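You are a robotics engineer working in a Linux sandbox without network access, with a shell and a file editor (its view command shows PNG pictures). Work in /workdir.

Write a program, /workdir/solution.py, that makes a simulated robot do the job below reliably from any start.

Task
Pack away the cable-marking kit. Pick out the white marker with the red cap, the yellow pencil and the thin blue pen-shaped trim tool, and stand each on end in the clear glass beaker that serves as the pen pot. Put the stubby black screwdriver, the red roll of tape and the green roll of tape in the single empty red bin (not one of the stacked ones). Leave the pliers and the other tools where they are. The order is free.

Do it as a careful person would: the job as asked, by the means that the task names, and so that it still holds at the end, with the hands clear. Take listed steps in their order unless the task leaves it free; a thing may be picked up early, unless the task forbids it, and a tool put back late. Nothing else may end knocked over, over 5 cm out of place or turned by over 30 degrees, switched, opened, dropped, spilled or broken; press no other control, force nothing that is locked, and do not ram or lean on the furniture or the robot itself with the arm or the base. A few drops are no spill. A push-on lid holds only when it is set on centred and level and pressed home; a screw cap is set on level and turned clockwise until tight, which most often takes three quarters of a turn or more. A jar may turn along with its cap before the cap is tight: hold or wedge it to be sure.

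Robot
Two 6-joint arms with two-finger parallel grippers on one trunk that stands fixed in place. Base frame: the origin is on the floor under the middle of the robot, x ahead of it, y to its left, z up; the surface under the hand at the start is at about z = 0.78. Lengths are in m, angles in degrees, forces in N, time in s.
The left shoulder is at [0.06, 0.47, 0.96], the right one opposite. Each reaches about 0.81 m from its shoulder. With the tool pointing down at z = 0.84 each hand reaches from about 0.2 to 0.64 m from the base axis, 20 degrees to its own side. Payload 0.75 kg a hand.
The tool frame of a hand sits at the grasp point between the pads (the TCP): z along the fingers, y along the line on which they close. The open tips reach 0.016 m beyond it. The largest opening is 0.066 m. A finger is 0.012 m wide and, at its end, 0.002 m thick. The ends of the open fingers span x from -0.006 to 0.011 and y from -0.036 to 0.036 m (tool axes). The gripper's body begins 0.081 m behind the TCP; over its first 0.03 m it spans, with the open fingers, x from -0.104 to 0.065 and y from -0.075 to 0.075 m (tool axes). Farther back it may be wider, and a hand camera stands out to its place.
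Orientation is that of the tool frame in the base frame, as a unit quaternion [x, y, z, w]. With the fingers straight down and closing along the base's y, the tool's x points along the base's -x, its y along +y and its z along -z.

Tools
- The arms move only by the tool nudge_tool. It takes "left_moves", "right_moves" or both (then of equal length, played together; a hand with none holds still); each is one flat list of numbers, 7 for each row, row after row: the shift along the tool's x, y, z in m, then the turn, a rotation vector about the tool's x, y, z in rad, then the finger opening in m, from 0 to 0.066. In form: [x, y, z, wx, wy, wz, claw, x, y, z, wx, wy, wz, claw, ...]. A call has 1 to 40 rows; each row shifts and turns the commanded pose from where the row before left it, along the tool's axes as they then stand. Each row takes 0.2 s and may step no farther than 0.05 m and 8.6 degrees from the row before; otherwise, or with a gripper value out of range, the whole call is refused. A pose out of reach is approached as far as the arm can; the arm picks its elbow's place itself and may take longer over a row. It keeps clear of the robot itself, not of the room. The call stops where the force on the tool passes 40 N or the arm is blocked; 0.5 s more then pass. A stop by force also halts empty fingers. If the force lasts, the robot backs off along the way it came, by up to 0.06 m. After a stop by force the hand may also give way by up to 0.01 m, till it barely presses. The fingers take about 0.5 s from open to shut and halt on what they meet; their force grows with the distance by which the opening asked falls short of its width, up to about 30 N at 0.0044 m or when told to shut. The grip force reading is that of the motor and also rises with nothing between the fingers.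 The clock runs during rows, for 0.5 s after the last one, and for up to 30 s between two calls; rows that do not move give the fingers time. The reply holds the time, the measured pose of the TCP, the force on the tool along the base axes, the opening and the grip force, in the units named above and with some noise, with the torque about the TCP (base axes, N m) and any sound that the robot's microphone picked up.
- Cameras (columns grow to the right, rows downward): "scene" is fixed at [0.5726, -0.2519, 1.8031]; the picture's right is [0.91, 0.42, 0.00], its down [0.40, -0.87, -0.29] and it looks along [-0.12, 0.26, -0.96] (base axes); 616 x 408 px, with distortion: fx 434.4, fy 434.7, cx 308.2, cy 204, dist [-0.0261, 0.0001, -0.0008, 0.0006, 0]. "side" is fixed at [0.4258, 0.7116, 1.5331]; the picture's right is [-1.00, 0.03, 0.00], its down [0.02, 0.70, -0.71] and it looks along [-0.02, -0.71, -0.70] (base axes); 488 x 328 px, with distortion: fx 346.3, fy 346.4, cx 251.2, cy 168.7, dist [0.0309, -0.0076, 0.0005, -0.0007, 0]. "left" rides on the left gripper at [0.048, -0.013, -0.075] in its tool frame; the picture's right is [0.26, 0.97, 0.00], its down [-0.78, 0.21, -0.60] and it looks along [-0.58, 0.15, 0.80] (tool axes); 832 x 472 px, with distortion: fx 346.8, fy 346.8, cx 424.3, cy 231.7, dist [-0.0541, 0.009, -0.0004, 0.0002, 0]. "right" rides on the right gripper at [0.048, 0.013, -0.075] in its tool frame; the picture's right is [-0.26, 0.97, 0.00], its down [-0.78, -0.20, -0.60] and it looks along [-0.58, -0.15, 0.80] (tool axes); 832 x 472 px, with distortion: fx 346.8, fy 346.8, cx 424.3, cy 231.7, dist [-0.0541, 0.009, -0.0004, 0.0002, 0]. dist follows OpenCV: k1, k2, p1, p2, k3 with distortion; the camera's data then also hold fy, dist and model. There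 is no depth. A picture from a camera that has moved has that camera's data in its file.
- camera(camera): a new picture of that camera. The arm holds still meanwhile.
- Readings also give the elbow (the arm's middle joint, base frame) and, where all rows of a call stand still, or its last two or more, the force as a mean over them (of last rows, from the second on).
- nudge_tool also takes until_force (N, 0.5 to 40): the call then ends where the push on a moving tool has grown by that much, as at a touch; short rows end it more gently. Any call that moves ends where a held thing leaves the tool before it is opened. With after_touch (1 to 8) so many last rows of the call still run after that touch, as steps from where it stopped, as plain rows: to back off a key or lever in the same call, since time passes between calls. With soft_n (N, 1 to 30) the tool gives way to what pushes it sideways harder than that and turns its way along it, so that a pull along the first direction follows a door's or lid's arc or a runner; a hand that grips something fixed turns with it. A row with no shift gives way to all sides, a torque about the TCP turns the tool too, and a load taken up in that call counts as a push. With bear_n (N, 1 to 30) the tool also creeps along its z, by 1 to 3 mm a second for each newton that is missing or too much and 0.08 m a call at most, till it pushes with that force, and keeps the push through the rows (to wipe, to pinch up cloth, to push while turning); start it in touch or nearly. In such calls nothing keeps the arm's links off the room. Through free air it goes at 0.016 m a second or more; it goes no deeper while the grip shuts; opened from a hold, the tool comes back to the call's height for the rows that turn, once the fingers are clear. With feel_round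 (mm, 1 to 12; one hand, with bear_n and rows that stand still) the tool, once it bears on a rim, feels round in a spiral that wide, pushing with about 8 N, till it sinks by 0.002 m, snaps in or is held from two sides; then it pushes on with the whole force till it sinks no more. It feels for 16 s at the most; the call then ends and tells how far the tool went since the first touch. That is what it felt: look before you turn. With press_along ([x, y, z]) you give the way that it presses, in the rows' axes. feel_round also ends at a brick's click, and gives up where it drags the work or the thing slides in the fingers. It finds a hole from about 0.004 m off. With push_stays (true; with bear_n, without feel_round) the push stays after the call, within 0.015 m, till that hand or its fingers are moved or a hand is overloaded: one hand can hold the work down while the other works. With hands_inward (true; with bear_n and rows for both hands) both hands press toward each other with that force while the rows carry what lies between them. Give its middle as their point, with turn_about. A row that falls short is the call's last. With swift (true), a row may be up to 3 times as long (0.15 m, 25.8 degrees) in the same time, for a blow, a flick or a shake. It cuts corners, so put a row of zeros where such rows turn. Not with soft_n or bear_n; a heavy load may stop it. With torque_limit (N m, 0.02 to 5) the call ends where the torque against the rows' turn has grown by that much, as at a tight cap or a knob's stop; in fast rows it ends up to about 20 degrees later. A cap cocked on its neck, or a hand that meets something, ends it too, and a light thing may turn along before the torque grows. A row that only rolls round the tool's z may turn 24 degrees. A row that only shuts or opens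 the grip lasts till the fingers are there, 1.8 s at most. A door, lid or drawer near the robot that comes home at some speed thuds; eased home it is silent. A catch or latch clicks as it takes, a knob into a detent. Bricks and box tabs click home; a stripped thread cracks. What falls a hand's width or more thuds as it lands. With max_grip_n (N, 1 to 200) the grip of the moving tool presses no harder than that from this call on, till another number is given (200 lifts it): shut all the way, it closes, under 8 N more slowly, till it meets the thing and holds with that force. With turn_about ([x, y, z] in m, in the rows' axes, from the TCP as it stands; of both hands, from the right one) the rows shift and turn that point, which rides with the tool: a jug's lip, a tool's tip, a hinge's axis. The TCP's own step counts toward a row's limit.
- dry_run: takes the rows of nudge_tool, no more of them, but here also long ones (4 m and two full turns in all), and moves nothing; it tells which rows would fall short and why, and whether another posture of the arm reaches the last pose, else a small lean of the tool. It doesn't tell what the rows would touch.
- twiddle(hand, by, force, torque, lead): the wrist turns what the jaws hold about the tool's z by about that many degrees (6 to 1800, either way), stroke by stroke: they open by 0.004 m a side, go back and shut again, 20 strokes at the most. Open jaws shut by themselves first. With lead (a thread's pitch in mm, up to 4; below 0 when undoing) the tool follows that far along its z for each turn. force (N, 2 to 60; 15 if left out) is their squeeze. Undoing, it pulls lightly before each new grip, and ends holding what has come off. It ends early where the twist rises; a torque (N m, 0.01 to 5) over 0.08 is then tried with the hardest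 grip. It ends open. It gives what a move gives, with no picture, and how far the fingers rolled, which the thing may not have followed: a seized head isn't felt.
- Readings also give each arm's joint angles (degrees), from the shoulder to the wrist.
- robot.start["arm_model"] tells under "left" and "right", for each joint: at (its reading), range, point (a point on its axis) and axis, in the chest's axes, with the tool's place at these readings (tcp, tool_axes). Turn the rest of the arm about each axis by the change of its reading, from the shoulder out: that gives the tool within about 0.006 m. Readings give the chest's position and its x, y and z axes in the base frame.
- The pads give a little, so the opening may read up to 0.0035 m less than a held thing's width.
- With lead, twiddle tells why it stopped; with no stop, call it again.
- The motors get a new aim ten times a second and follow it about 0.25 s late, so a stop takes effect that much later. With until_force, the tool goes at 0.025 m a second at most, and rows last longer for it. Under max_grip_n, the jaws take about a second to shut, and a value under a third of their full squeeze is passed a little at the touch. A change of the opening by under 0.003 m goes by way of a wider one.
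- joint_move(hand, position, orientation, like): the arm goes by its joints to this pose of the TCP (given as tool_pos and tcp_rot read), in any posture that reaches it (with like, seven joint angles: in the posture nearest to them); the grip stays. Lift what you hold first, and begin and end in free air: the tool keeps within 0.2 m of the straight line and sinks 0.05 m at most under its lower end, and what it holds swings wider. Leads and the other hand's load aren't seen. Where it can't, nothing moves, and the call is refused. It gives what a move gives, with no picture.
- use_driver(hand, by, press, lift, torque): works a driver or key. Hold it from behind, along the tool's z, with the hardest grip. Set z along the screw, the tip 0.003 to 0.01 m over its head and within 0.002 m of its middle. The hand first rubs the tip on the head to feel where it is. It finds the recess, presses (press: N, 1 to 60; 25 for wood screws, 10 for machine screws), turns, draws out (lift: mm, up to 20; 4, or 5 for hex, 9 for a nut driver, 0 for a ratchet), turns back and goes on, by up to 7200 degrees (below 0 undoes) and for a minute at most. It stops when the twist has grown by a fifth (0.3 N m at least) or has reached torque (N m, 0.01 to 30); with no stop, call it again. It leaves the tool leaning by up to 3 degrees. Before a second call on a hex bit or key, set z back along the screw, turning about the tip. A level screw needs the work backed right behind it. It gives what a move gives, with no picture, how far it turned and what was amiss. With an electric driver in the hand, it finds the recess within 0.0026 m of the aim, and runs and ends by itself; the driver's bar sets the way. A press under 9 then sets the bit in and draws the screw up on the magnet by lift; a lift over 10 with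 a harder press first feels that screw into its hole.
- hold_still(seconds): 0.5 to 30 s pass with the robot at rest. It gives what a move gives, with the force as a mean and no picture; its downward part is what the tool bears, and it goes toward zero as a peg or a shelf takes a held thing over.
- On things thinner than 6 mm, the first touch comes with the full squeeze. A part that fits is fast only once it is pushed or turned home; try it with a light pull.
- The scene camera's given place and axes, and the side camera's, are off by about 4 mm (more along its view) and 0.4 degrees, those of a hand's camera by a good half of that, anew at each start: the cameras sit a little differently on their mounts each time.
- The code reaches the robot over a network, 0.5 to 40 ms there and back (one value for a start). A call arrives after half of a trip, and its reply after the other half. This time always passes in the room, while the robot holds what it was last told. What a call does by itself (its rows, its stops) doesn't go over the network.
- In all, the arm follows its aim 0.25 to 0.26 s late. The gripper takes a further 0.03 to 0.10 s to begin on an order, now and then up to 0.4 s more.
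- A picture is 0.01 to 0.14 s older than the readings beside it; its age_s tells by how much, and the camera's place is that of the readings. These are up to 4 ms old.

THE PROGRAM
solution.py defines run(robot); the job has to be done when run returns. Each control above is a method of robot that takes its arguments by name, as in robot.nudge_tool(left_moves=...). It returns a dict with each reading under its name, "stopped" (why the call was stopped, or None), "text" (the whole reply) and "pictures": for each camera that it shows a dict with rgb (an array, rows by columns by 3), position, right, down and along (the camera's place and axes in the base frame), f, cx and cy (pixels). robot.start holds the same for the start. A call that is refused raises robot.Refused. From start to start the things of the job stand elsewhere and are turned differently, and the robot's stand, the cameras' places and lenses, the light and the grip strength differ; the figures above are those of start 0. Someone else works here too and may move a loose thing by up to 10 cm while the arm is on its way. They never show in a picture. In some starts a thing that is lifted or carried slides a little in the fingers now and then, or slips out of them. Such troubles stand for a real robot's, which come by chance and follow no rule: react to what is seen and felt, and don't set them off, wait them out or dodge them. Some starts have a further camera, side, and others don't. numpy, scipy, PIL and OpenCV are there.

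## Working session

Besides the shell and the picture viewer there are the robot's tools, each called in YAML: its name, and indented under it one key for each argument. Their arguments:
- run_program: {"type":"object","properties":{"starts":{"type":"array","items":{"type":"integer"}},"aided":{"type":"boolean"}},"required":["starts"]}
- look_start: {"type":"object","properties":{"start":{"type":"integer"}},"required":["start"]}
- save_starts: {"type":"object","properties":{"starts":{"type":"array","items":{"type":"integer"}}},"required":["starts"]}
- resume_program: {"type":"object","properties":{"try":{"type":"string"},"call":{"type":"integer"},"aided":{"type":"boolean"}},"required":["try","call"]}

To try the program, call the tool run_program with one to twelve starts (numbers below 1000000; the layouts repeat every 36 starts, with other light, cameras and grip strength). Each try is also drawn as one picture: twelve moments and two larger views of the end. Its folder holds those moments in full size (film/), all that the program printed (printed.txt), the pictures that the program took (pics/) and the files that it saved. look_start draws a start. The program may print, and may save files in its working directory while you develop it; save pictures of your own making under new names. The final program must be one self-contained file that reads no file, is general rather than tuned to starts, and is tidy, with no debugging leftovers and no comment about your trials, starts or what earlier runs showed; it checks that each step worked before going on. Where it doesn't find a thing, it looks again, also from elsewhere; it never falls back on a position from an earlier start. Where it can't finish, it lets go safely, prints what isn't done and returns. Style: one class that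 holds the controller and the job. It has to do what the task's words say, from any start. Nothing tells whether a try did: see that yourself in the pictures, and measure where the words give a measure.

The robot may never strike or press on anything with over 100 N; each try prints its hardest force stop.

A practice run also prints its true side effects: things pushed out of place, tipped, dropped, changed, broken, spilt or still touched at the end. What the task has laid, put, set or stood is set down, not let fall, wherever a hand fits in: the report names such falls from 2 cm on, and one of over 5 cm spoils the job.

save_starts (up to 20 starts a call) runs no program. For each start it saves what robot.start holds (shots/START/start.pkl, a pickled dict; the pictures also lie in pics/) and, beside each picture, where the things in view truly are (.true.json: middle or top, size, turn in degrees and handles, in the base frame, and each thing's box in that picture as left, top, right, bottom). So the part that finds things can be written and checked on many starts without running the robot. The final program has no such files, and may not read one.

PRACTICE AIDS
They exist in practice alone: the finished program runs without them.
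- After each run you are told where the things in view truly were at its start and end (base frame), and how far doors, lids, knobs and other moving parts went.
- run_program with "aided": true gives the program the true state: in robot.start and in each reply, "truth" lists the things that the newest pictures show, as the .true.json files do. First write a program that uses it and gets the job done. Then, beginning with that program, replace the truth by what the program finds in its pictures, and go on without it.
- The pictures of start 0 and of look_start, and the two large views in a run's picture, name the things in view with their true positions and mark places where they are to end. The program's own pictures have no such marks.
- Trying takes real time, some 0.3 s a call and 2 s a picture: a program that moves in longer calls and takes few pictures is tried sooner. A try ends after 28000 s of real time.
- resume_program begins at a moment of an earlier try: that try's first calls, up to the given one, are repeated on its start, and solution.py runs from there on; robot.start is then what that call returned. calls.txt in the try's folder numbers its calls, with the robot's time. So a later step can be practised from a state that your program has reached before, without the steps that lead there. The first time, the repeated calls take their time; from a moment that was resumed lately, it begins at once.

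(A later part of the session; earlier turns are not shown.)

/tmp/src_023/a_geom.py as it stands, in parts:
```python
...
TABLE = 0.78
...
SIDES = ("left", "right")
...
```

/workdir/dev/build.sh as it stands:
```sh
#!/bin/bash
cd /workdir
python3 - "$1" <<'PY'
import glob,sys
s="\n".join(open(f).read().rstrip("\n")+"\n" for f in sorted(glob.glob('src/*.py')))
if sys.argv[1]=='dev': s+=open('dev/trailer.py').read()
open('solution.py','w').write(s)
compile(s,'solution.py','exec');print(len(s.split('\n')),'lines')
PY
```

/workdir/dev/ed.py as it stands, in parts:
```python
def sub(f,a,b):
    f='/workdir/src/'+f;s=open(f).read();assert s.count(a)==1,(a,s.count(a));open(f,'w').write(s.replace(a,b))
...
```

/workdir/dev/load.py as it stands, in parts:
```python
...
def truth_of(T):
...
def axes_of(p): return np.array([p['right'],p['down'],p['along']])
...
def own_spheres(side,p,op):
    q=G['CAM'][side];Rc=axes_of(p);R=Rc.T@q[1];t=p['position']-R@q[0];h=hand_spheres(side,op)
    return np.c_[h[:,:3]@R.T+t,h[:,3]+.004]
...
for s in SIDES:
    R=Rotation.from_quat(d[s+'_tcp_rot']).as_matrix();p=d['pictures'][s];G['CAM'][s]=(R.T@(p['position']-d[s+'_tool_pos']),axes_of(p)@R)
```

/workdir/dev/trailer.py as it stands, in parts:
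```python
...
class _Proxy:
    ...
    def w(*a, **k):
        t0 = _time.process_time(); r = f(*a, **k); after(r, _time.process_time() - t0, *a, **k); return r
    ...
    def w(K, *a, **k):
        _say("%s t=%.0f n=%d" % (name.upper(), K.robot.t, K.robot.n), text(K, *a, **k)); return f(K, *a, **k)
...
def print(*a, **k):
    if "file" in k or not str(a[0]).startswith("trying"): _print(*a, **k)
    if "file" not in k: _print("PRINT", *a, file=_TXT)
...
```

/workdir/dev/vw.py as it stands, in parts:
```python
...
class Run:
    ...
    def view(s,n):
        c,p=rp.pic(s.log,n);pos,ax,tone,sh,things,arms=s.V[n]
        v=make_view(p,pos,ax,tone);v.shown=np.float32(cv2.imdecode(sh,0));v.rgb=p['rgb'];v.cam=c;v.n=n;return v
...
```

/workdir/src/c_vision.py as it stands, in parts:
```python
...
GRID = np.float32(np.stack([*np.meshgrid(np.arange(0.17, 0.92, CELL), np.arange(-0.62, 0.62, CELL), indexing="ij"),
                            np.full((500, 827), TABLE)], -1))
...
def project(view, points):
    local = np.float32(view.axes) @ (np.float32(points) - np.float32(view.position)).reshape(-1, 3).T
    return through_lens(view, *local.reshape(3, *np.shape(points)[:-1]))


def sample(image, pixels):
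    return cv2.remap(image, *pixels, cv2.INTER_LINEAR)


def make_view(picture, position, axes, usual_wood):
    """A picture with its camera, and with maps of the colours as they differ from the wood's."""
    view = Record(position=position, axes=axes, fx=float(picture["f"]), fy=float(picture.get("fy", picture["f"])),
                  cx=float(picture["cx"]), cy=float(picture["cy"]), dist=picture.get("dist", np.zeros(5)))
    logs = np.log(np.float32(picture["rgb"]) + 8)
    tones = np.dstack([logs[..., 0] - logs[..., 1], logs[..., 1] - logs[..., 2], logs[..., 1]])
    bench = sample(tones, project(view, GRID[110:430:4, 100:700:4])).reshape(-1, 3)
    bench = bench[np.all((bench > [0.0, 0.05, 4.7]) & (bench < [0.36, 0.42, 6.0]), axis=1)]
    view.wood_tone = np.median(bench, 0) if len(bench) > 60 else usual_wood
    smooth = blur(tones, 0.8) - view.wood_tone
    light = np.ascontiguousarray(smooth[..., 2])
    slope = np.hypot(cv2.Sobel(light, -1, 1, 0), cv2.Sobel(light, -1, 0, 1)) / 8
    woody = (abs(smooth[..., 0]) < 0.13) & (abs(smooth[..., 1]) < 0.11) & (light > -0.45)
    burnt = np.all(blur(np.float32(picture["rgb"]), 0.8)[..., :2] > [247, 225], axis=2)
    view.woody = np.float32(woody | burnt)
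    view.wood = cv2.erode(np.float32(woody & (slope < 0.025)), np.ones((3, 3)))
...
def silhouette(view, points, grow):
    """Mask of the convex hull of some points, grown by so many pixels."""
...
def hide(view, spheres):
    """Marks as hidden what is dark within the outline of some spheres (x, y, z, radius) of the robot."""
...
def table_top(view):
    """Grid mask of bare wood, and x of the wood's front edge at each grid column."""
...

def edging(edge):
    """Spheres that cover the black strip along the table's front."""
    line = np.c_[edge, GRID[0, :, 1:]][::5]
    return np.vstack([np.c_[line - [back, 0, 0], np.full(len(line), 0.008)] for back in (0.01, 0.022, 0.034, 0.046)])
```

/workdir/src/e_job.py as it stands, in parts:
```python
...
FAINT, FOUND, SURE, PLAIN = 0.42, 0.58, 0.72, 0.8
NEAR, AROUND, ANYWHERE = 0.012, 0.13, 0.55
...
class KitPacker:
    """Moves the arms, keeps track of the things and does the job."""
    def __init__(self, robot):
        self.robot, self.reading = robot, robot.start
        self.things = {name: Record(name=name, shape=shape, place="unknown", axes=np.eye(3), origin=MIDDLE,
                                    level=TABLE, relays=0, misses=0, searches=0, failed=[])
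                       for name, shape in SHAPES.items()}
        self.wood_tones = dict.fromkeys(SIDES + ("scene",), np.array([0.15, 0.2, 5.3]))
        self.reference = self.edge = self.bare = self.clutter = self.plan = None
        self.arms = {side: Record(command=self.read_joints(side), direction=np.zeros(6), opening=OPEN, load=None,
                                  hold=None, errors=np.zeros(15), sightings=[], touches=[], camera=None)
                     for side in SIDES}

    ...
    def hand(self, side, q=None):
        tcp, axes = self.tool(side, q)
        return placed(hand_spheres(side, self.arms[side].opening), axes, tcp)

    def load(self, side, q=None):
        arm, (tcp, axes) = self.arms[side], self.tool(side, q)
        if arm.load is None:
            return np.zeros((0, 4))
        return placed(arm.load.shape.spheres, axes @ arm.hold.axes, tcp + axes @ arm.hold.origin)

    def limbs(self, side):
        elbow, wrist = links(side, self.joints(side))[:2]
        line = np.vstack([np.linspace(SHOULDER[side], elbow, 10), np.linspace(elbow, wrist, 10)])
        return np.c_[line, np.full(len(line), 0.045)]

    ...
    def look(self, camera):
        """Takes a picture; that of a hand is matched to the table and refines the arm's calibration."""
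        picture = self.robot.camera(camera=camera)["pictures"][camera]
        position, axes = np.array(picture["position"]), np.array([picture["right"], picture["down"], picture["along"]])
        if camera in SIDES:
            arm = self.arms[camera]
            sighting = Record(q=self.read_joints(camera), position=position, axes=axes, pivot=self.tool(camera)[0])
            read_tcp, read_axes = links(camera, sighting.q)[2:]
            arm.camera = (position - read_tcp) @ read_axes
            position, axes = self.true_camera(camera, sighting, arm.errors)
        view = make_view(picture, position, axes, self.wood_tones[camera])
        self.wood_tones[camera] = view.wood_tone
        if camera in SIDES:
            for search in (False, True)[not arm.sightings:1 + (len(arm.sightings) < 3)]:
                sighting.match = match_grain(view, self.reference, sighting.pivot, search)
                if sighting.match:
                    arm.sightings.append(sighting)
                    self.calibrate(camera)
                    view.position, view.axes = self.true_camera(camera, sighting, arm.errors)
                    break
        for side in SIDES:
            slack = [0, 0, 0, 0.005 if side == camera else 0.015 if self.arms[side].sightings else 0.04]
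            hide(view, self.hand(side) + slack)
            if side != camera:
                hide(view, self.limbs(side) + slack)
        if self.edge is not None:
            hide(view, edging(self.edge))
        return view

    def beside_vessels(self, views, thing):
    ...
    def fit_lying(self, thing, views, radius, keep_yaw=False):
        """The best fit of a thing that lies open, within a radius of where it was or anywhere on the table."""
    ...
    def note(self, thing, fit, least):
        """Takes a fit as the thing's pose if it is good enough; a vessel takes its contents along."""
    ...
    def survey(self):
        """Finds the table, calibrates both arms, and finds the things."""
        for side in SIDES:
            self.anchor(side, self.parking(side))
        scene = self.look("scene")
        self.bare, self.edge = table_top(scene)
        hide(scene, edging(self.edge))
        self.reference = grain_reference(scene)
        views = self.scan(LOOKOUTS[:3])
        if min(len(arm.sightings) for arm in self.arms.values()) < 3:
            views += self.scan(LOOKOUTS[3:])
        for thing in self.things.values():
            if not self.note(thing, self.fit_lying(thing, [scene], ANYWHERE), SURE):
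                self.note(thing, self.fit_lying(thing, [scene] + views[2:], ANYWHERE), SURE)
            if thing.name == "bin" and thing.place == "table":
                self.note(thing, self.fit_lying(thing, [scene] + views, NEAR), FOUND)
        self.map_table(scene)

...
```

```bash
cd /workdir/dev; cat > light.py <<'E'
from load import *
np.set_printoptions(precision=2,suppress=True,linewidth=200)
rows={}
for s in range(1000,1140):
    d=pickle.load(open('/workdir/shots/%d/start.pkl'%s,'rb'));o={}
    for c in('scene','left','right'):
        p=d['pictures'][c];v=make_view(p,np.array(p['position']),axes_of(p),np.array([.15,.2,5.3]))
        g=sample(v.grain,project(v,GRID[110:330,200:620]));w=sample(v.wood,project(v,GRID[110:330,200:620]))
        o[c]=np.r_[v.wood_tone,w.mean()]
        if c=='scene':
            bare,edge=table_top(v);T=truth_of(d['truth'] if 'truth' in d else __import__('json').load(open('/workdir/shots/%d/pics/000_scene.true.json'%s)))
            o['edge']=edge.mean(),edge[-1]-edge[0];o['px']=v.fx/(v.position[2]-TABLE)
            e=GRID[...,0]>edge;m=e&(GRID[...,0]<edge+.3)&(abs(GRID[...,1])<.4)
            o['burnt']=(sample(np.float32(p['rgb'][...,1]>250),project(v,GRID))[m]).mean()
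            class Rb:start=d
            K=KitPacker(Rb);
            for side in SIDES:hide(v,K.hand(side)+[0,0,0,.04]);hide(v,K.limbs(side)+[0,0,0,.04])
            hide(v,edging(edge));K.edge=edge;sc={}
            for n,t in K.things.items():
                f=K.fit_lying(t,[v],ANYWHERE);K.note(t,f,SURE)
                sc[n]=(f.score,np.linalg.norm(f.origin-T[n][0]) if n in T else -1,f.shown)
            o['sc']=sc
    rows[s]=o
pickle.dump(rows,open('/tmp/light.pkl','wb'))
E
OMP_NUM_THREADS=1 python3 light.py; cat > light2.py <<'E'
import pickle,numpy as np
np.set_printoptions(precision=2,suppress=True,linewidth=200)
R=pickle.load(open('/tmp/light.pkl','rb'))
def ext(name,f,k=4):
    o=sorted(R,key=lambda s:f(R[s]));print(name,[(s,round(float(f(R[s])),2)) for s in o[:k]],[(s,round(float(f(R[s])),2)) for s in o[-k:]])
for c in('scene','left','right'):
    for i,n in enumerate(('rg','gb','G','wood')):ext(c+' '+n,lambda o:o[c][i],3)
ext('edge',lambda o:o['edge'][0]);ext('slope',lambda o:o['edge'][1]);ext('px',lambda o:o['px']);ext('burnt',lambda o:o['burnt'])
for n in R[1000]['sc']:
    print(n,'sure&wrong',[(s,round(o['sc'][n][0],2),round(o['sc'][n][1],3),round(o['sc'][n][2],2)) for s,o in R.items() if o['sc'][n][0]>.72 and (o['sc'][n][1]>.025 or o['sc'][n][1]<0)],'low&shown',[(s,round(o['sc'][n][0],2)) for s,o in R.items() if o['sc'][n][0]<.72 and 0<o['sc'][n][1]<.025 and o['sc'][n][2]>.97])
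E
python3 light2.py
```

```text
Traceback (most recent call last):
  File "/workdir/dev/light.py", line 11, in <module>
    bare,edge=table_top(v);T=truth_of(d['truth'] if 'truth' in d else __import__('json').load(open('/workdir/shots/%d/pics/000_scene.true.json'%s)))
                             ~~~~~~~~^^^^^^^^^^^^^^^^^^^^^^^^^^^^^^^^^^^^^^^^^^^^^^^^^^^^^^^^^^^^^^^^^^^^^^^^^^^^^^^^^^^^^^^^^^^^^^^^^^^^^^^^^^^^^^^
  File "/workdir/dev/load.py", line 8, in truth_of
    n={'marker pen':'marker','lab beaker':'beaker','pencil':'pencil','trim tool':'trim tool','stubby screwdriver':'screwdriver','stacking parts bin':'bin'}.get(t['name'])
                                                                                                                                                                ~^^^^^^^^
TypeError: string indices must be integers, not 'str'
Traceback (most recent call last):
  File "/workdir/dev/light2.py", line 3, in <module>
    R=pickle.load(open('/tmp/light.pkl','rb'))
                  ~~~~^^^^^^^^^^^^^^^^^^^^^^^
FileNotFoundError: [Errno 2] No such file or directory: '/tmp/light.pkl'
```

```bash
cd /workdir/dev; head -c 300 ../shots/1000/pics/000_scene.true.json; grep -h "true.json" *.py | head -3 | cut -c1-200
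```

```text
{"time_s": 0.0, "things": [{"name": "marker pen", "centre": [0.519, 0.365, 0.789], "size": [0.135, 0.02, 0.018], "yaw": 34.0, "tilt": 0, "foot_top_z": [0.78, 0.798], "box": [383, 161, 440, 183]}, {"name": "lab beaker", "centre": [0.56, 0.102, 0.827], "size": [0.075, 0.071, 0.095], "yaw": -177.0, "ti    for f in glob.glob(f'/workdir/shots/{s}/pics/*.true.json'):
        c=d['pictures'][cam];T=json.load(open(f'shots/{s}/pics/000_{cam}.true.json'))['things']
            bare,edge=table_top(v);T=truth_of(d['truth'] if 'truth' in d else __import__('json').load(open('/workdir/shots/%d/pics/000_scene.true.json'%s)))
```

```bash
cd /workdir/dev; sed -i "s|.true.json'%s)))|.true.json'%s))['things'])|" light.py; OMP_NUM_THREADS=1 timeout 570 python3 light.py; python3 light2.py
```

```text
scene rg [(1037, 0.09), (1009, 0.09), (1097, 0.1)] [(1022, 0.23), (1085, 0.25), (1063, 0.27)]
scene gb [(1083, 0.14), (1060, 0.15), (1130, 0.15)] [(1109, 0.28), (1058, 0.28), (1062, 0.29)]
scene G [(1022, 4.82), (1040, 5.08), (1104, 5.08)] [(1072, 5.45), (1014, 5.46), (1009, 5.48)]
scene wood [(1121, 0.44), (1025, 0.5), (1046, 0.5)] [(1126, 0.67), (1018, 0.68), (1054, 0.68)]
left rg [(1029, 0.1), (1066, 0.1), (1130, 0.11)] [(1007, 0.25), (1139, 0.25), (1108, 0.25)]
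left gb [(1073, 0.13), (1008, 0.15), (1130, 0.16)] [(1132, 0.29), (1022, 0.29), (1027, 0.31)]
left G [(1027, 5.04), (1129, 5.05), (1017, 5.06)] [(1024, 5.44), (1096, 5.46), (1029, 5.47)]
left wood [(1137, 0.02), (1029, 0.02), (1134, 0.13)] [(1041, 0.49), (1113, 0.5), (1062, 0.5)]
right rg [(1103, 0.02), (1060, 0.06), (1098, 0.08)] [(1085, 0.24), (1045, 0.25), (1033, 0.27)]
right gb [(1093, 0.15), (1037, 0.16), (1060, 0.16)] [(1013, 0.3), (1027, 0.31), (1033, 0.31)]
right G [(1013, 5.01), (1076, 5.07), (1075, 5.08)] [(1098, 5.48), (1060, 5.5), (1103, 5.55)]
right wood [(1103, 0.27), (1101, 0.27), (1121, 0.29)] [(1064, 0.49), (1060, 0.52), (1115, 0.52)]
edge [(1135, 0.23), (1003, 0.24), (1100, 0.24), (1111, 0.24)] [(1055, 0.35), (1101, 0.36), (1137, 0.36), (1124, 0.36)]
slope [(1084, -0.01), (1067, -0.01), (1116, -0.01), (1101, -0.01)] [(1059, 0.01), (1011, 0.02), (1107, 0.02), (1046, 0.04)]
px [(1137, 295.59), (1011, 314.33), (1031, 327.84), (1130, 329.4)] [(1056, 507.19), (1008, 511.11), (1086, 514.21), (1122, 522.83)]
burnt [(1000, 0.0), (1001, 0.0), (1002, 0.0), (1003, 0.0)] [(1133, 0.03), (1066, 0.03), (1009, 0.04), (1016, 0.1)]
bin sure&wrong [] low&shown []
beaker sure&wrong [] low&shown []
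marker sure&wrong [] low&shown []
pencil sure&wrong [(1077, 0.8, np.float64(0.027), 1.0)] low&shown [(1060, 0.68), (1103, 0.7), (1113, 0.67), (1115, 0.7), (1123, 0.7), (1130, 0.64)]
trim tool sure&wrong [] low&shown []
red tape sure&wrong [] low&shown []
green tape sure&wrong [] low&shown [(1027, 0.51)]
screwdriver sure&wrong [] low&shown []
```

```bash
cd /workdir; python3 - <<'E'
import cv2,numpy as np
L=[(1022,'scene'),(1027,'scene'),(1046,'scene'),(1029,'left'),(1103,'right'),(1137,'scene')]
ims=[cv2.resize(cv2.imread('shots/%d/pics/000_%s.png'%l),(600,400)) for l in L]
cv2.imwrite('view/a.png',np.vstack([np.hstack(ims[:3]),np.hstack(ims[3:])]))
E
```

```text
(no output)
```

View /workdir/view/a.png

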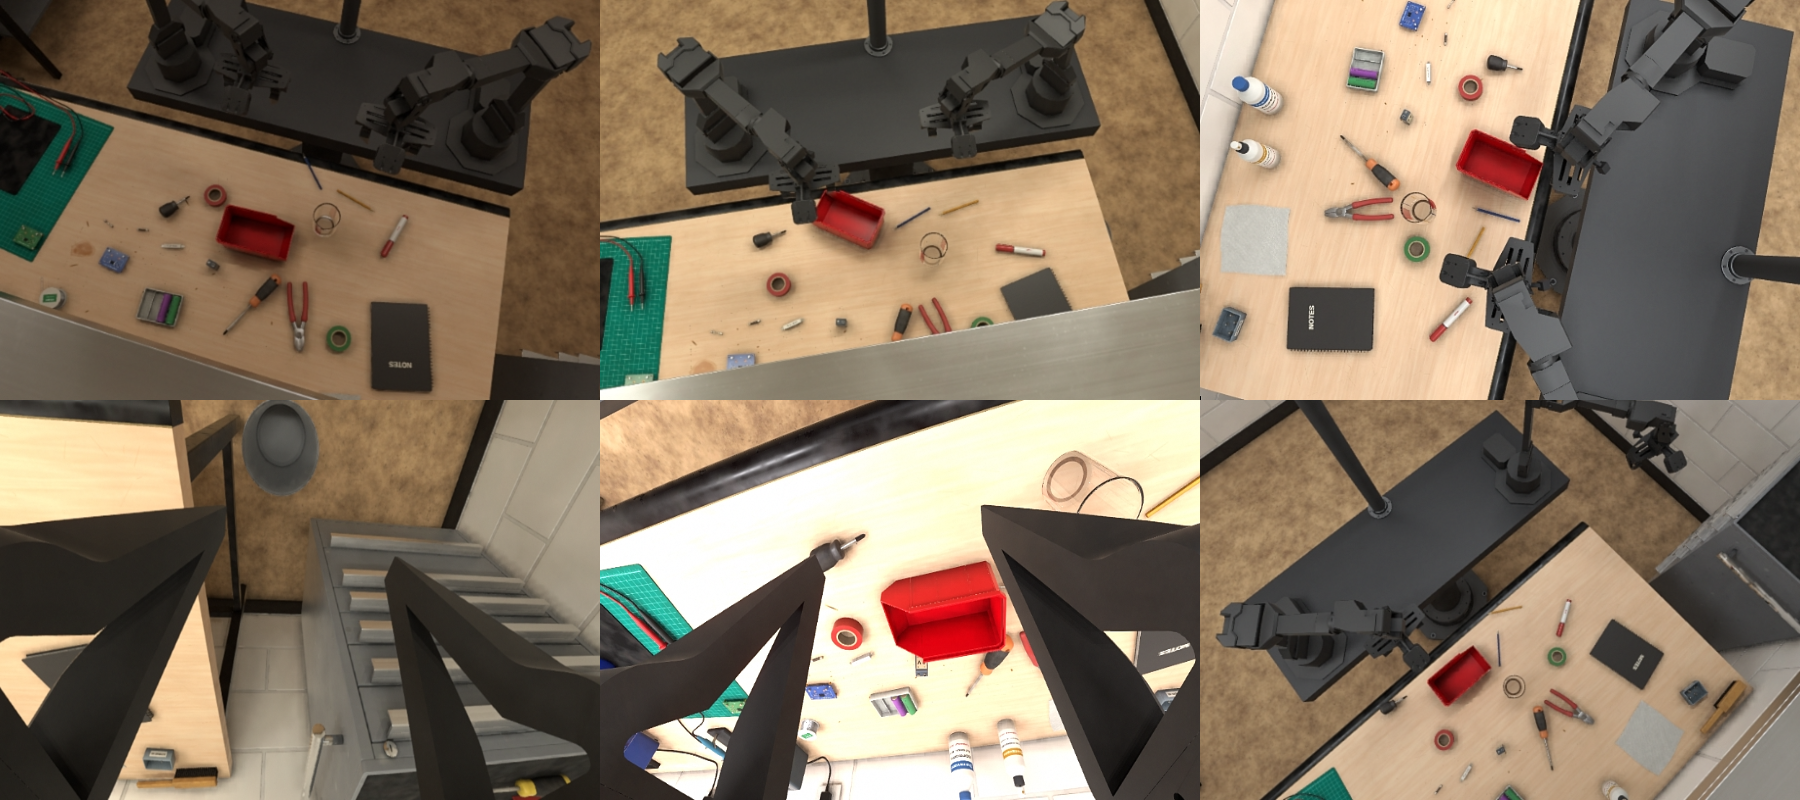

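```bash
cd /workdir/dev; cat > occl.py <<'E'
from load import *
import json
out=[]
for s in list(range(40))+list(range(1000,1140)):
    d=pickle.load(open('/workdir/shots/%d/start.pkl'%s,'rb'));p=d['pictures']['scene'];v=make_view(p,np.array(p['position']),axes_of(p),np.array([.15,.2,5.3]))
    b=sample(v.bare,project(v,GRID))>.5;ins=sample(v.shown,project(v,GRID))>.5;_,edge=table_top(v);e=edge.mean()
    m=abs(GRID[0,:,1])<.35;fr=b[:,m].mean(1);x=GRID[:,0,0]
    far=x[(x>e+.15)&(fr<.3)];out.append((far[0]-e if len(far) else 9,s,ins[(x>e)&(x<e+.42)][:,abs(GRID[0,:,1])<.45].mean(),v.position))
out.sort(key=lambda o:o[0])
for o in out[:12]:print('%.2f'%o[0],o[1],'%.2f'%o[2],np.round(o[3],2))
print(sorted([(round(o[2],2),o[1]) for o in out])[:8])
E
OMP_NUM_THREADS=1 python3 occl.py
```

```text
0.39 25 0.86 [ 0.62 -0.1   1.77]
0.39 1010 0.93 [0.58 0.   1.85]
0.40 1108 0.93 [0.69 0.06 1.82]
0.41 1122 0.98 [ 0.68 -0.03  1.8 ]
0.43 1027 1.00 [ 0.81 -0.1   2.17]
0.44 1112 1.00 [ 0.48 -0.03  1.86]
0.45 1084 1.00 [ 0.69 -0.02  1.81]
0.45 1073 0.98 [ 0.59 -0.04  1.84]
0.47 1118 1.00 [0.43 0.01 1.87]
0.47 1082 0.89 [0.57 0.12 1.84]
0.47 1055 1.00 [0.69 0.01 1.87]
0.47 5 1.00 [ 0.6  -0.06  1.85]
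[(np.float64(0.86), 25), (np.float64(0.89), 1082), (np.float64(0.9), 21), (np.float64(0.91), 1004), (np.float64(0.92), 1069), (np.float64(0.93), 1010), (np.float64(0.93), 1040), (np.float64(0.93), 1108)]
```

```bash
cd /workdir/dev; python3 - <<'E'
from ed import *
sub('c_vision.py','[0.0, 0.05, 4.7]','[0.0, 0.05, 4.5]')
sub('c_vision.py','''def edging(edge):''','''def overhang(view, edge):
    """Mask of whatever hides the far table across its whole width, as a shelf does."""
    covered = sample(1 - view.bare, project(view, GRID))[:, abs(GRID[0, :, 1]) < 0.45].mean(1) > 0.7
    near = GRID[covered & (GRID[:, 0, 0] > edge.max() + 0.25), 0, 0].min(initial=1.0) - 0.01
    return silhouette(view, np.array(list(product((near, 1.0), (-0.65, 0.0, 0.65), [TABLE]))), 0)


def edging(edge):''')
E
cat > occl2.py <<'E'
from load import *
import json
out=[]
for s in list(range(40))+list(range(1000,1140)):
    d=pickle.load(open('/workdir/shots/%d/start.pkl'%s,'rb'));p=d['pictures']['scene'];v=make_view(p,np.array(p['position']),axes_of(p),np.array([.15,.2,5.3]));v.rgb=p['rgb']
    _,edge=table_top(v);m=overhang(v,edge);g=sample(np.float32(m),project(v,GRID))>.5
    if g.any():out.append((GRID[g][:,0].min()-edge.mean(),s,v,m))
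out.sort(key=lambda o:o[0]);print([(round(float(o[0]),2),o[1]) for o in out])
ims=[cv2.resize(np.uint8(o[2].rgb*(1-o[3][...,None]*[.0,.5,0])),(450,300)) for o in out[:8]]
cv2.imwrite('/workdir/view/a.png',np.vstack([np.hstack(ims[:4]),np.hstack(ims[4:])])[...,::-1])
E
OMP_NUM_THREADS=1 python3 occl2.py
```

```text
[(0.42, 1027), (0.51, 1128), (0.54, 1070), (0.54, 27), (0.56, 1090), (0.58, 1053), (0.58, 1)]Traceback (most recent call last):
  File "/workdir/dev/occl2.py", line 10, in <module>
    cv2.imwrite('/workdir/view/a.png',np.vstack([np.hstack(ims[:4]),np.hstack(ims[4:])])[...,::-1])
                                      ~~~~~~~~~^^^^^^^^^^^^^^^^^^^^^^^^^^^^^^^^^^^^^^^^^
    return _nx.concatenate(arrs, 0, dtype=dtype, casting=casting)
           ~~~~~~~~~~~~~~~^^^^^^^^^^^^^^^^^^^^^^^^^^^^^^^^^^^^^^^
ValueError: all the input array dimensions except for the concatenation axis must match exactly, but along dimension 1, the array at index 0 has size 1800 and the array at index 1 has size 1350
```

View /workdir/view/a.png

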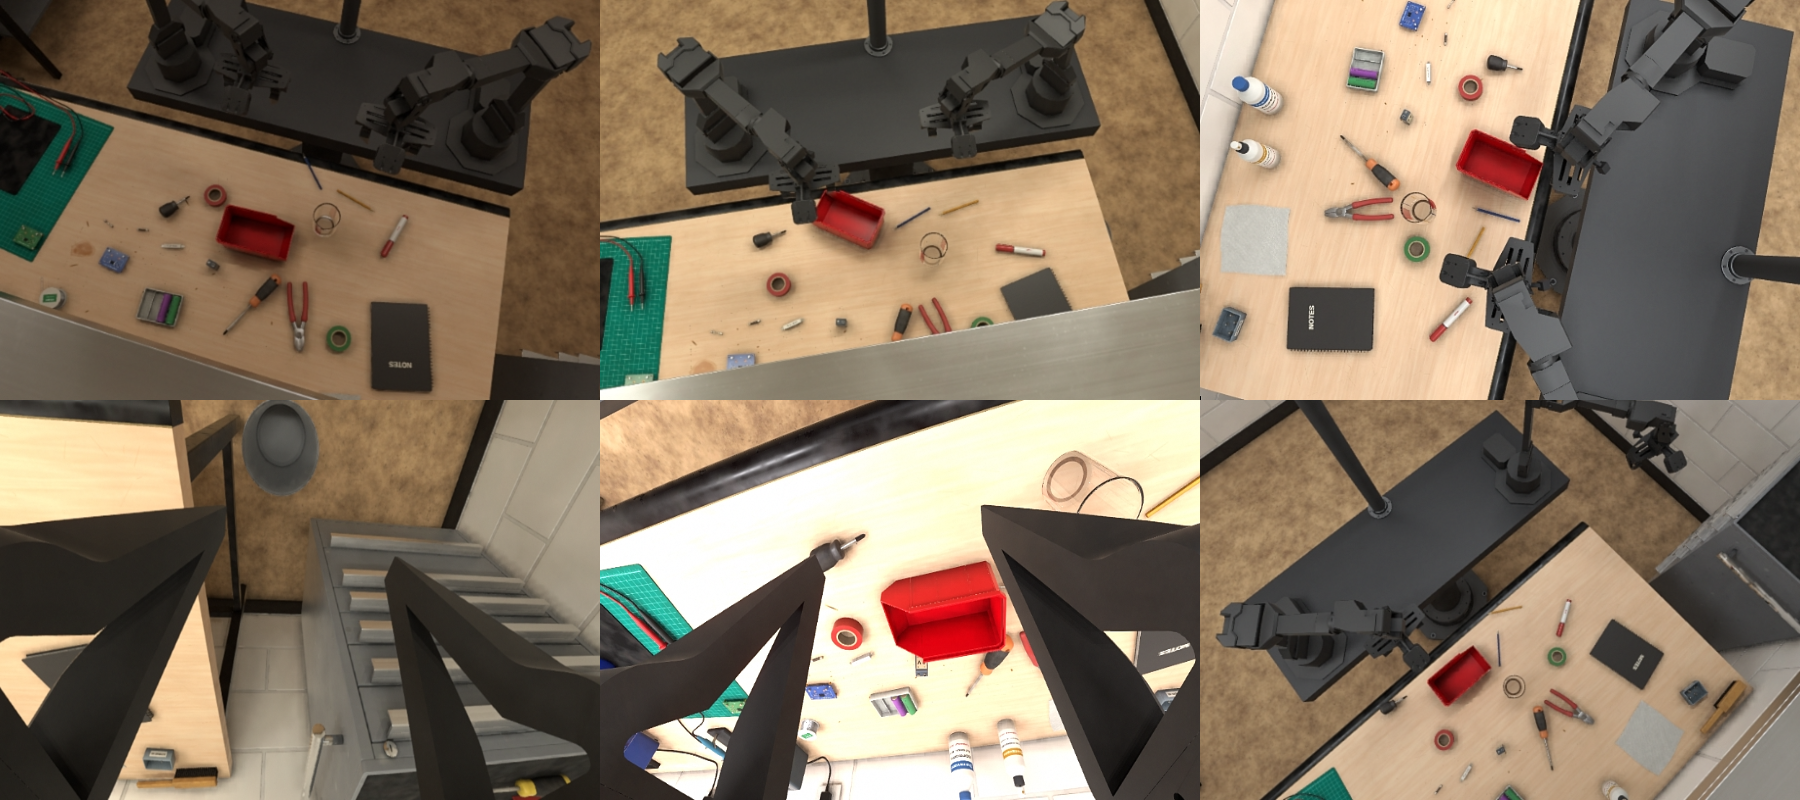

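```bash
cd /workdir/dev; python3 - <<'E'
from ed import *
sub('e_job.py','''        self.reference = self.edge = self.bare = self.clutter = self.plan = None
''','''        self.reference = self.edge = self.shelf = self.bare = self.clutter = self.plan = None
''')
sub('e_job.py','''        if self.edge is not None:
            hide(view, edging(self.edge))
        return view
''','''        if camera == "scene" and self.edge is None:
            self.bare, self.edge = table_top(view)
            self.shelf = overhang(view, self.edge)
        if camera == "scene":
            view.shown[self.shelf] = 0
        hide(view, edging(self.edge))
        return view
''')
sub('e_job.py','''        scene = self.look("scene")
        self.bare, self.edge = table_top(scene)
        hide(scene, edging(self.edge))
        self.reference''','''        scene = self.look("scene")
        self.reference''')
E
cd ..; dev/build.sh dev
```

```text
1865 lines
```

run_program:
  starts: [176,1022,1027,1029,1103,1137,1060,1063,1130,1016,1046,1033]

```text
start 176: the program ran to its end; ended at 460 s after 168 calls; force stops 0; side effects: none; picture: runs/031_start176/film.png
truly, at the start (base frame, m): marker pen middle [0.345, 0.269, 0.789], turned 159.0 degrees; lab beaker middle [0.412, 0.024, 0.827], turned -2.0 degrees; pencil middle [0.321, 0.171, 0.783], turned -63.0 degrees; trim tool middle [0.329, 0.009, 0.783], turned -9.0 degrees; stubby screwdriver middle [0.387, -0.243, 0.796], turned -139.0 degrees; stacking parts bin middle [0.396, -0.125, 0.82], turned 88.0 degrees; insulating tape middle [0.447, -0.371, 0.789], turned -29.0 degrees; insulating tape middle [0.567, 0.145, 0.789], turned 91.0 degrees; nine volt battery middle [0.61, -0.22, 0.804], turned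 -102.0 degrees; power resistor middle [0.59, -0.35, 0.785], turned -75.0 degrees
truly, at the end (base frame, m): marker pen middle [0.398, 0.023, 0.851], turned -56.0 degrees; lab beaker middle [0.412, 0.024, 0.827], turned -2.0 degrees; pencil middle [0.422, 0.023, 0.837], turned 38.0 degrees; trim tool middle [0.418, 0.014, 0.839], turned 75.0 degrees; stubby screwdriver middle [0.419, -0.12, 0.819], turned 173.0 degrees; stacking parts bin middle [0.396, -0.125, 0.82], turned 88.0 degrees; insulating tape middle [0.446, -0.124, 0.792], turned 62.0 degrees; insulating tape middle [0.359, -0.129, 0.792], turned -27.0 degrees; black test probe middle [0.43, -0.744, 0.79], turned -87.0 degrees; blackened fuse middle [0.57, -0.45, 0.783], turned 10.0 degrees
truly, parts that move: spray button slides from 0 (shut) to 6 (open) mm: -0 at the start, -0 to -0 on the way, -0 at the end

start 1022: the program ran to its end; ended at 475 s after 172 calls; force stops 0; side effects: none; picture: runs/031_start1022/film.png
truly, at the start (base frame, m): marker pen middle [0.394, 0.285, 0.789], turned -17.0 degrees; lab beaker middle [0.418, 0.09, 0.827], turned 177.0 degrees; pencil middle [0.321, 0.157, 0.783], turned 164.0 degrees; trim tool middle [0.27, 0.015, 0.783], turned -49.0 degrees; stubby screwdriver middle [0.478, -0.334, 0.796], turned 144.0 degrees; stacking parts bin middle [0.501, -0.08, 0.82], turned 2.0 degrees; insulating tape middle [0.42, -0.234, 0.789], turned -175.0 degrees; insulating tape middle [0.697, 0.2, 0.789], turned 36.0 degrees
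truly, at the end (base frame, m): marker pen middle [0.426, 0.095, 0.852], turned -44.0 degrees; lab beaker middle [0.418, 0.09, 0.827], turned 177.0 degrees; pencil middle [0.412, 0.083, 0.837], turned -110.0 degrees; trim tool middle [0.423, 0.083, 0.836], turned 54.0 degrees; stubby screwdriver middle [0.504, -0.106, 0.819], turned 88.0 degrees; stacking parts bin middle [0.501, -0.08, 0.82], turned 2.0 degrees; insulating tape middle [0.498, -0.046, 0.792], turned -172.0 degrees; insulating tape middle [0.504, -0.131, 0.792], turned -53.0 degrees; black test probe middle [0.43, -0.694, 0.79], turned -87.0 degrees; red test probe middle [0.43, -0.721, 0.79], turned -87.0 degrees; blackened fuse middle [0.57, -0.4, 0.783], turned 10.0 degrees
truly, parts that move: spray button slides from 0 (shut) to 6 (open) mm: -0 at the start, -0 to -0 on the way, -0 at the end

start 1027: the program ran to its end; ended at 541 s after 198 calls; force stops 0; side effects: none; picture: runs/031_start1027/film.png
truly, at the start (base frame, m): marker pen middle [0.492, 0.29, 0.789], turned -106.0 degrees; lab beaker middle [0.466, 0.048, 0.827], turned -150.0 degrees; pencil middle [0.342, 0.148, 0.783], turned 11.0 degrees; trim tool middle [0.352, 0.011, 0.783], turned 22.0 degrees; stubby screwdriver middle [0.344, -0.389, 0.796], turned 106.0 degrees; stacking parts bin middle [0.335, -0.167, 0.82], turned 147.0 degrees; insulating tape middle [0.481, -0.376, 0.789], turned 18.0 degrees; insulating tape middle [0.684, 0.141, 0.789], turned -40.0 degrees; nine volt battery middle [0.61, -0.22, 0.804], turned -102.0 degrees; power resistor middle [0.59, -0.35, 0.785], turned -75.0 degrees; blackened fuse middle [0.57, -0.45, 0.783], turned 10.0 degrees; cross screwdriver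 middle [0.68, -0.09, 0.795], turned -28.0 degrees
truly, at the end (base frame, m): marker pen middle [0.47, 0.058, 0.851], turned 9.0 degrees; lab beaker middle [0.466, 0.048, 0.827], turned -150.0 degrees; pencil middle [0.469, 0.046, 0.836], turned -77.0 degrees; trim tool middle [0.48, 0.051, 0.84], turned -79.0 degrees; stubby screwdriver middle [0.337, -0.167, 0.819], turned 55.0 degrees; stacking parts bin middle [0.335, -0.167, 0.82], turned 147.0 degrees; insulating tape middle [0.323, -0.187, 0.792], turned -11.0 degrees; insulating tape middle [0.36, -0.125, 0.792], turned -75.0 degrees; blackened fuse middle [0.57, -0.45, 0.783], turned 10.0 degrees; black test probe middle [0.43, -0.744, 0.79], turned -87.0 degrees
truly, parts that move: spray button slides from 0 (shut) to 6 (open) mm: -0 at the start, -0 to -0 on the way, -0 at the end

start 1029: the program ran to its end; ended at 624 s after 212 calls; force stops 0; side effects: none; picture: runs/031_start1029/film.png
truly, at the start (base frame, m): marker pen middle [0.536, 0.231, 0.789], turned -60.0 degrees; lab beaker middle [0.593, -0.06, 0.827], turned 112.0 degrees; pencil middle [0.378, 0.098, 0.783], turned -30.0 degrees; trim tool middle [0.464, -0.01, 0.783], turned -128.0 degrees; stubby screwdriver middle [0.369, -0.392, 0.796], turned 80.0 degrees; stacking parts bin middle [0.448, -0.165, 0.82], turned -1.0 degrees; insulating tape middle [0.567, -0.339, 0.789], turned -96.0 degrees; insulating tape middle [0.617, 0.12, 0.789], turned 4.0 degrees; nine volt battery middle [0.71, -0.22, 0.804], turned -102.0 degrees
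truly, at the end (base frame, m): marker pen middle [0.599, -0.064, 0.847], turned 132.0 degrees; lab beaker middle [0.593, -0.06, 0.827], turned 112.0 degrees; pencil middle [0.61, -0.055, 0.842], turned 60.0 degrees; trim tool middle [0.603, -0.08, 0.843], turned 92.0 degrees; stubby screwdriver middle [0.443, -0.17, 0.818], turned -89.0 degrees; stacking parts bin middle [0.448, -0.165, 0.82], turned -1.0 degrees; insulating tape middle [0.445, -0.143, 0.792], turned -86.0 degrees; insulating tape middle [0.45, -0.213, 0.792], turned -67.0 degrees
truly, parts that move: spray button slides from 0 (shut) to 6 (open) mm: -0 at the start, -0 to -0 on the way, -0 at the end

start 1103: the program ran to its end; ended at 582 s after 189 calls; force stops 0; side effects: none; picture: runs/031_start1103/film.png
truly, at the start (base frame, m): marker pen middle [0.534, 0.273, 0.789], turned -91.0 degrees; lab beaker middle [0.399, 0.144, 0.827], turned -138.0 degrees; pencil middle [0.44, 0.319, 0.783], turned -150.0 degrees; trim tool middle [0.546, 0.11, 0.783], turned -9.0 degrees; stubby screwdriver middle [0.404, -0.197, 0.796], turned 101.0 degrees; stacking parts bin middle [0.533, -0.057, 0.82], turned 179.0 degrees; insulating tape middle [0.564, -0.25, 0.789], turned 115.0 degrees; insulating tape middle [0.619, 0.232, 0.789], turned -172.0 degrees
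truly, at the end (base frame, m): marker pen middle [0.382, 0.139, 0.851], turned 63.0 degrees; lab beaker middle [0.399, 0.144, 0.827], turned -138.0 degrees; pencil middle [0.407, 0.131, 0.841], turned 67.0 degrees; trim tool middle [0.396, 0.128, 0.84], turned 133.0 degrees; stubby screwdriver middle [0.532, -0.06, 0.838], turned 91.0 degrees; stacking parts bin middle [0.533, -0.057, 0.82], turned 179.0 degrees; insulating tape middle [0.532, -0.088, 0.811], turned 117.0 degrees; insulating tape middle [0.538, -0.083, 0.792], turned -149.0 degrees; black test probe middle [0.48, -0.644, 0.79], turned -87.0 degrees; red test probe middle [0.48, -0.671, 0.79], turned -87.0 degrees
truly, parts that move: spray button slides from 0 (shut) to 6 (open) mm: -0 at the start, -0 to -0 on the way, -0 at the end

start 1137: the program ran to its end; ended at 625 s after 227 calls; force stops 0; side effects: none; picture: runs/031_start1137/film.png
truly, at the start (base frame, m): marker pen middle [0.536, 0.231, 0.789], turned -60.0 degrees; lab beaker middle [0.593, -0.06, 0.827], turned 112.0 degrees; pencil middle [0.378, 0.098, 0.783], turned -30.0 degrees; trim tool middle [0.464, -0.01, 0.783], turned -128.0 degrees; stubby screwdriver middle [0.369, -0.392, 0.796], turned 80.0 degrees; stacking parts bin middle [0.448, -0.165, 0.82], turned -1.0 degrees; insulating tape middle [0.567, -0.339, 0.789], turned -96.0 degrees; insulating tape middle [0.617, 0.12, 0.789], turned 4.0 degrees
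truly, at the end (base frame, m): marker pen middle [0.609, -0.064, 0.851], turned -43.0 degrees; lab beaker middle [0.593, -0.06, 0.827], turned 112.0 degrees; pencil middle [0.584, -0.044, 0.841], turned 157.0 degrees; trim tool middle [0.58, -0.055, 0.84], turned 57.0 degrees; stubby screwdriver middle [0.383, -0.257, 0.818], turned 92.0 degrees; stacking parts bin middle [0.386, -0.234, 0.82], turned -1.0 degrees; insulating tape middle [0.385, -0.215, 0.792], turned -94.0 degrees; insulating tape middle [0.382, -0.284, 0.792], turned -39.0 degrees
truly, parts that move: spray button slides from 0 (shut) to 6 (open) mm: -0 at the start, -0 to -0 on the way, -0 at the end

start 1060: the program ran to its end; ended at 536 s after 183 calls; force stops 0; side effects: none; picture: runs/031_start1060/film.png
truly, at the start (base frame, m): marker pen middle [0.535, 0.312, 0.789], turned 123.0 degrees; lab beaker middle [0.463, 0.086, 0.827], turned -148.0 degrees; pencil middle [0.413, 0.261, 0.783], turned 175.0 degrees; trim tool middle [0.334, 0.078, 0.783], turned 20.0 degrees; stubby screwdriver middle [0.37, -0.328, 0.796], turned 89.0 degrees; stacking parts bin middle [0.367, -0.133, 0.82], turned -137.0 degrees; insulating tape middle [0.532, -0.345, 0.789], turned 27.0 degrees; insulating tape middle [0.614, 0.18, 0.789], turned -166.0 degrees
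truly, at the end (base frame, m): marker pen middle [0.47, 0.083, 0.851], turned -47.0 degrees; lab beaker middle [0.463, 0.086, 0.827], turned -148.0 degrees; pencil middle [0.481, 0.087, 0.842], turned -144.0 degrees; trim tool middle [0.473, 0.074, 0.841], turned -129.0 degrees; stubby screwdriver middle [0.381, -0.134, 0.837], turned -42.0 degrees; stacking parts bin middle [0.367, -0.133, 0.82], turned -137.0 degrees; insulating tape middle [0.354, -0.114, 0.811], turned 71.0 degrees; insulating tape middle [0.356, -0.113, 0.792], turned 31.0 degrees; black test probe middle [0.48, -0.694, 0.79], turned -87.0 degrees
truly, parts that move: spray button slides from 0 (shut) to 6 (open) mm: -0 at the start, -0 to -0 on the way, -0 at the end

start 1063: the program ran to its end; ended at 468 s after 170 calls; force stops 0; side effects: none; picture: runs/031_start1063/film.png
truly, at the start (base frame, m): marker pen middle [0.492, 0.29, 0.789], turned -106.0 degrees; lab beaker middle [0.466, 0.048, 0.827], turned -150.0 degrees; pencil middle [0.342, 0.148, 0.783], turned 11.0 degrees; trim tool middle [0.352, 0.011, 0.783], turned 22.0 degrees; stubby screwdriver middle [0.344, -0.389, 0.796], turned 106.0 degrees; stacking parts bin middle [0.335, -0.167, 0.82], turned 147.0 degrees; insulating tape middle [0.481, -0.376, 0.789], turned 18.0 degrees; insulating tape middle [0.684, 0.141, 0.789], turned -40.0 degrees; nine volt battery middle [0.61, -0.22, 0.804], turned -102.0 degrees; power resistor middle [0.59, -0.35, 0.785], turned -75.0 degrees; cross screwdriver middle [0.68, -0.09, 0.795], turned -28.0 degrees
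truly, at the end (base frame, m): marker pen middle [0.467, 0.061, 0.851], turned -46.0 degrees; lab beaker middle [0.466, 0.048, 0.827], turned -150.0 degrees; pencil middle [0.463, 0.04, 0.837], turned -79.0 degrees; trim tool middle [0.478, 0.044, 0.837], turned -76.0 degrees; stubby screwdriver middle [0.344, -0.151, 0.819], turned -123.0 degrees; stacking parts bin middle [0.335, -0.167, 0.82], turned 147.0 degrees; insulating tape middle [0.316, -0.186, 0.792], turned -8.0 degrees; insulating tape middle [0.36, -0.129, 0.792], turned -108.0 degrees; blackened fuse middle [0.57, -0.45, 0.783], turned 10.0 degrees; black test probe middle [0.43, -0.744, 0.79], turned -87.0 degrees
truly, parts that move: spray button slides from 0 (shut) to 6 (open) mm: -0 at the start, -0 to -0 on the way, -0 at the end

start 1130: the program ran to its end; ended at 470 s after 169 calls; force stops 0; side effects: none; picture: runs/031_start1130/film.png
truly, at the start (base frame, m): marker pen middle [0.394, 0.285, 0.789], turned -17.0 degrees; lab beaker middle [0.418, 0.09, 0.827], turned 177.0 degrees; pencil middle [0.321, 0.157, 0.783], turned 164.0 degrees; trim tool middle [0.27, 0.015, 0.783], turned -49.0 degrees; stubby screwdriver middle [0.478, -0.334, 0.796], turned 144.0 degrees; stacking parts bin middle [0.501, -0.08, 0.82], turned 2.0 degrees; insulating tape middle [0.42, -0.234, 0.789], turned -175.0 degrees; insulating tape middle [0.697, 0.2, 0.789], turned 36.0 degrees; nine volt battery middle [0.61, -0.17, 0.804], turned -102.0 degrees; pliers middle [0.673, 0.078, 0.788], turned 18.0 degrees
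truly, at the end (base frame, m): marker pen middle [0.415, 0.075, 0.85], turned -46.0 degrees; lab beaker middle [0.418, 0.09, 0.827], turned 177.0 degrees; pencil middle [0.43, 0.085, 0.841], turned -165.0 degrees; trim tool middle [0.426, 0.078, 0.841], turned 34.0 degrees; stubby screwdriver middle [0.5, -0.101, 0.819], turned 91.0 degrees; stacking parts bin middle [0.501, -0.079, 0.82], turned 2.0 degrees; insulating tape middle [0.502, -0.041, 0.792], turned 156.0 degrees; insulating tape middle [0.502, -0.127, 0.792], turned -42.0 degrees; black test probe middle [0.43, -0.694, 0.79], turned -87.0 degrees; red test probe middle [0.43, -0.721, 0.79], turned -87.0 degrees; blackened fuse middle [0.57, -0.4, 0.783], turned 10.0 degrees
truly, parts that move: spray button slides from 0 (shut) to 6 (open) mm: -0 at the start, -0 to -0 on the way, -0 at the end

start 1016: the program ran to its end; ended at 549 s after 181 calls; force stops 0; side effects: none; picture: runs/031_start1016/film.png
truly, at the start (base frame, m): marker pen middle [0.587, 0.233, 0.789], turned 91.0 degrees; lab beaker middle [0.496, 0.14, 0.827], turned 80.0 degrees; pencil middle [0.426, 0.327, 0.783], turned -161.0 degrees; trim tool middle [0.472, 0.001, 0.783], turned -137.0 degrees; stubby screwdriver middle [0.441, -0.193, 0.796], turned -62.0 degrees; stacking parts bin middle [0.59, -0.043, 0.82], turned 3.0 degrees; insulating tape middle [0.592, -0.28, 0.789], turned 123.0 degrees; insulating tape middle [0.72, 0.253, 0.789], turned 179.0 degrees
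truly, at the end (base frame, m): marker pen middle [0.5, 0.15, 0.848], turned 16.0 degrees; lab beaker middle [0.495, 0.14, 0.827], turned 82.0 degrees; pencil middle [0.506, 0.143, 0.837], turned -122.0 degrees; trim tool middle [0.497, 0.133, 0.838], turned 0.0 degrees; stubby screwdriver middle [0.622, -0.036, 0.823], turned 76.0 degrees; stacking parts bin middle [0.59, -0.043, 0.82], turned 3.0 degrees; insulating tape middle [0.605, -0.084, 0.811], turned 111.0 degrees; insulating tape middle [0.601, -0.083, 0.792], turned 126.0 degrees; black test probe middle [0.53, -0.644, 0.79], turned -87.0 degrees
truly, parts that move: spray button slides from 0 (shut) to 6 (open) mm: -0 at the start, -0 to -0 on the way, -0 at the end

start 1046: the program ran to its end; ended at 408 s after 152 calls; force stops 0; side effects: none; picture: runs/031_start1046/film.png
truly, at the start (base frame, m): marker pen middle [0.433, 0.288, 0.789], turned 59.0 degrees; lab beaker middle [0.564, 0.047, 0.827], turned -4.0 degrees; pencil middle [0.421, 0.11, 0.783], turned 165.0 degrees; trim tool middle [0.382, 0.014, 0.783], turned 88.0 degrees; stubby screwdriver middle [0.451, -0.363, 0.796], turned -176.0 degrees; stacking parts bin middle [0.401, -0.1, 0.82], turned 80.0 degrees; insulating tape middle [0.523, -0.285, 0.789], turned -19.0 degrees; insulating tape middle [0.554, 0.143, 0.789], turned 55.0 degrees
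truly, at the end (base frame, m): marker pen middle [0.582, 0.047, 0.85], turned 134.0 degrees; lab beaker middle [0.564, 0.047, 0.827], turned -4.0 degrees; pencil middle [0.572, 0.037, 0.84], turned -122.0 degrees; trim tool middle [0.459, -0.03, 0.783], turned 86.0 degrees; stubby screwdriver middle [0.424, -0.1, 0.819], turned 166.0 degrees; stacking parts bin middle [0.401, -0.1, 0.82], turned 80.0 degrees; insulating tape middle [0.45, -0.108, 0.792], turned 66.0 degrees; insulating tape middle [0.363, -0.099, 0.792], turned -44.0 degrees; black test probe middle [0.48, -0.694, 0.79], turned -87.0 degrees
truly, parts that move: spray button slides from 0 (shut) to 6 (open) mm: -0 at the start, -0 to -0 on the way, -0 at the end
not done: the trim tool is not in the beaker

start 1033: the program ran to its end; ended at 528 s after 190 calls; force stops 0; side effects: none; picture: runs/031_start1033/film.png
truly, at the start (base frame, m): marker pen middle [0.387, 0.221, 0.789], turned -35.0 degrees; lab beaker middle [0.51, 0.058, 0.827], turned 121.0 degrees; pencil middle [0.313, 0.043, 0.783], turned -80.0 degrees; trim tool middle [0.301, 0.08, 0.783], turned 90.0 degrees; stubby screwdriver middle [0.271, -0.325, 0.796], turned -27.0 degrees; stacking parts bin middle [0.374, -0.129, 0.82], turned 90.0 degrees; insulating tape middle [0.397, -0.269, 0.789], turned 24.0 degrees; insulating tape middle [0.507, 0.216, 0.789], turned -1.0 degrees; nine volt battery middle [0.61, -0.17, 0.804], turned -102.0 degrees; power resistor middle [0.59, -0.3, 0.785], turned -75.0 degrees
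truly, at the end (base frame, m): marker pen middle [0.517, 0.072, 0.849], turned 179.0 degrees; lab beaker middle [0.51, 0.058, 0.827], turned 121.0 degrees; pencil middle [0.506, 0.043, 0.84], turned 58.0 degrees; trim tool middle [0.52, 0.054, 0.838], turned 152.0 degrees; stubby screwdriver middle [0.456, -0.128, 0.815], turned 5.0 degrees; stacking parts bin middle [0.436, -0.132, 0.82], turned 94.0 degrees; insulating tape middle [0.416, -0.134, 0.792], turned 54.0 degrees; insulating tape middle [0.489, -0.133, 0.792], turned -5.0 degrees; black test probe middle [0.43, -0.694, 0.79], turned -87.0 degrees; red test probe middle [0.43, -0.722, 0.79], turned -87.0 degrees; blackened fuse middle [0.57, -0.4, 0.783], turned 10.0 degrees
truly, parts that move: spray button slides from 0 (shut) to 6 (open) mm: -0 at the start, -0 to -0 on the way, -0 at the end
```

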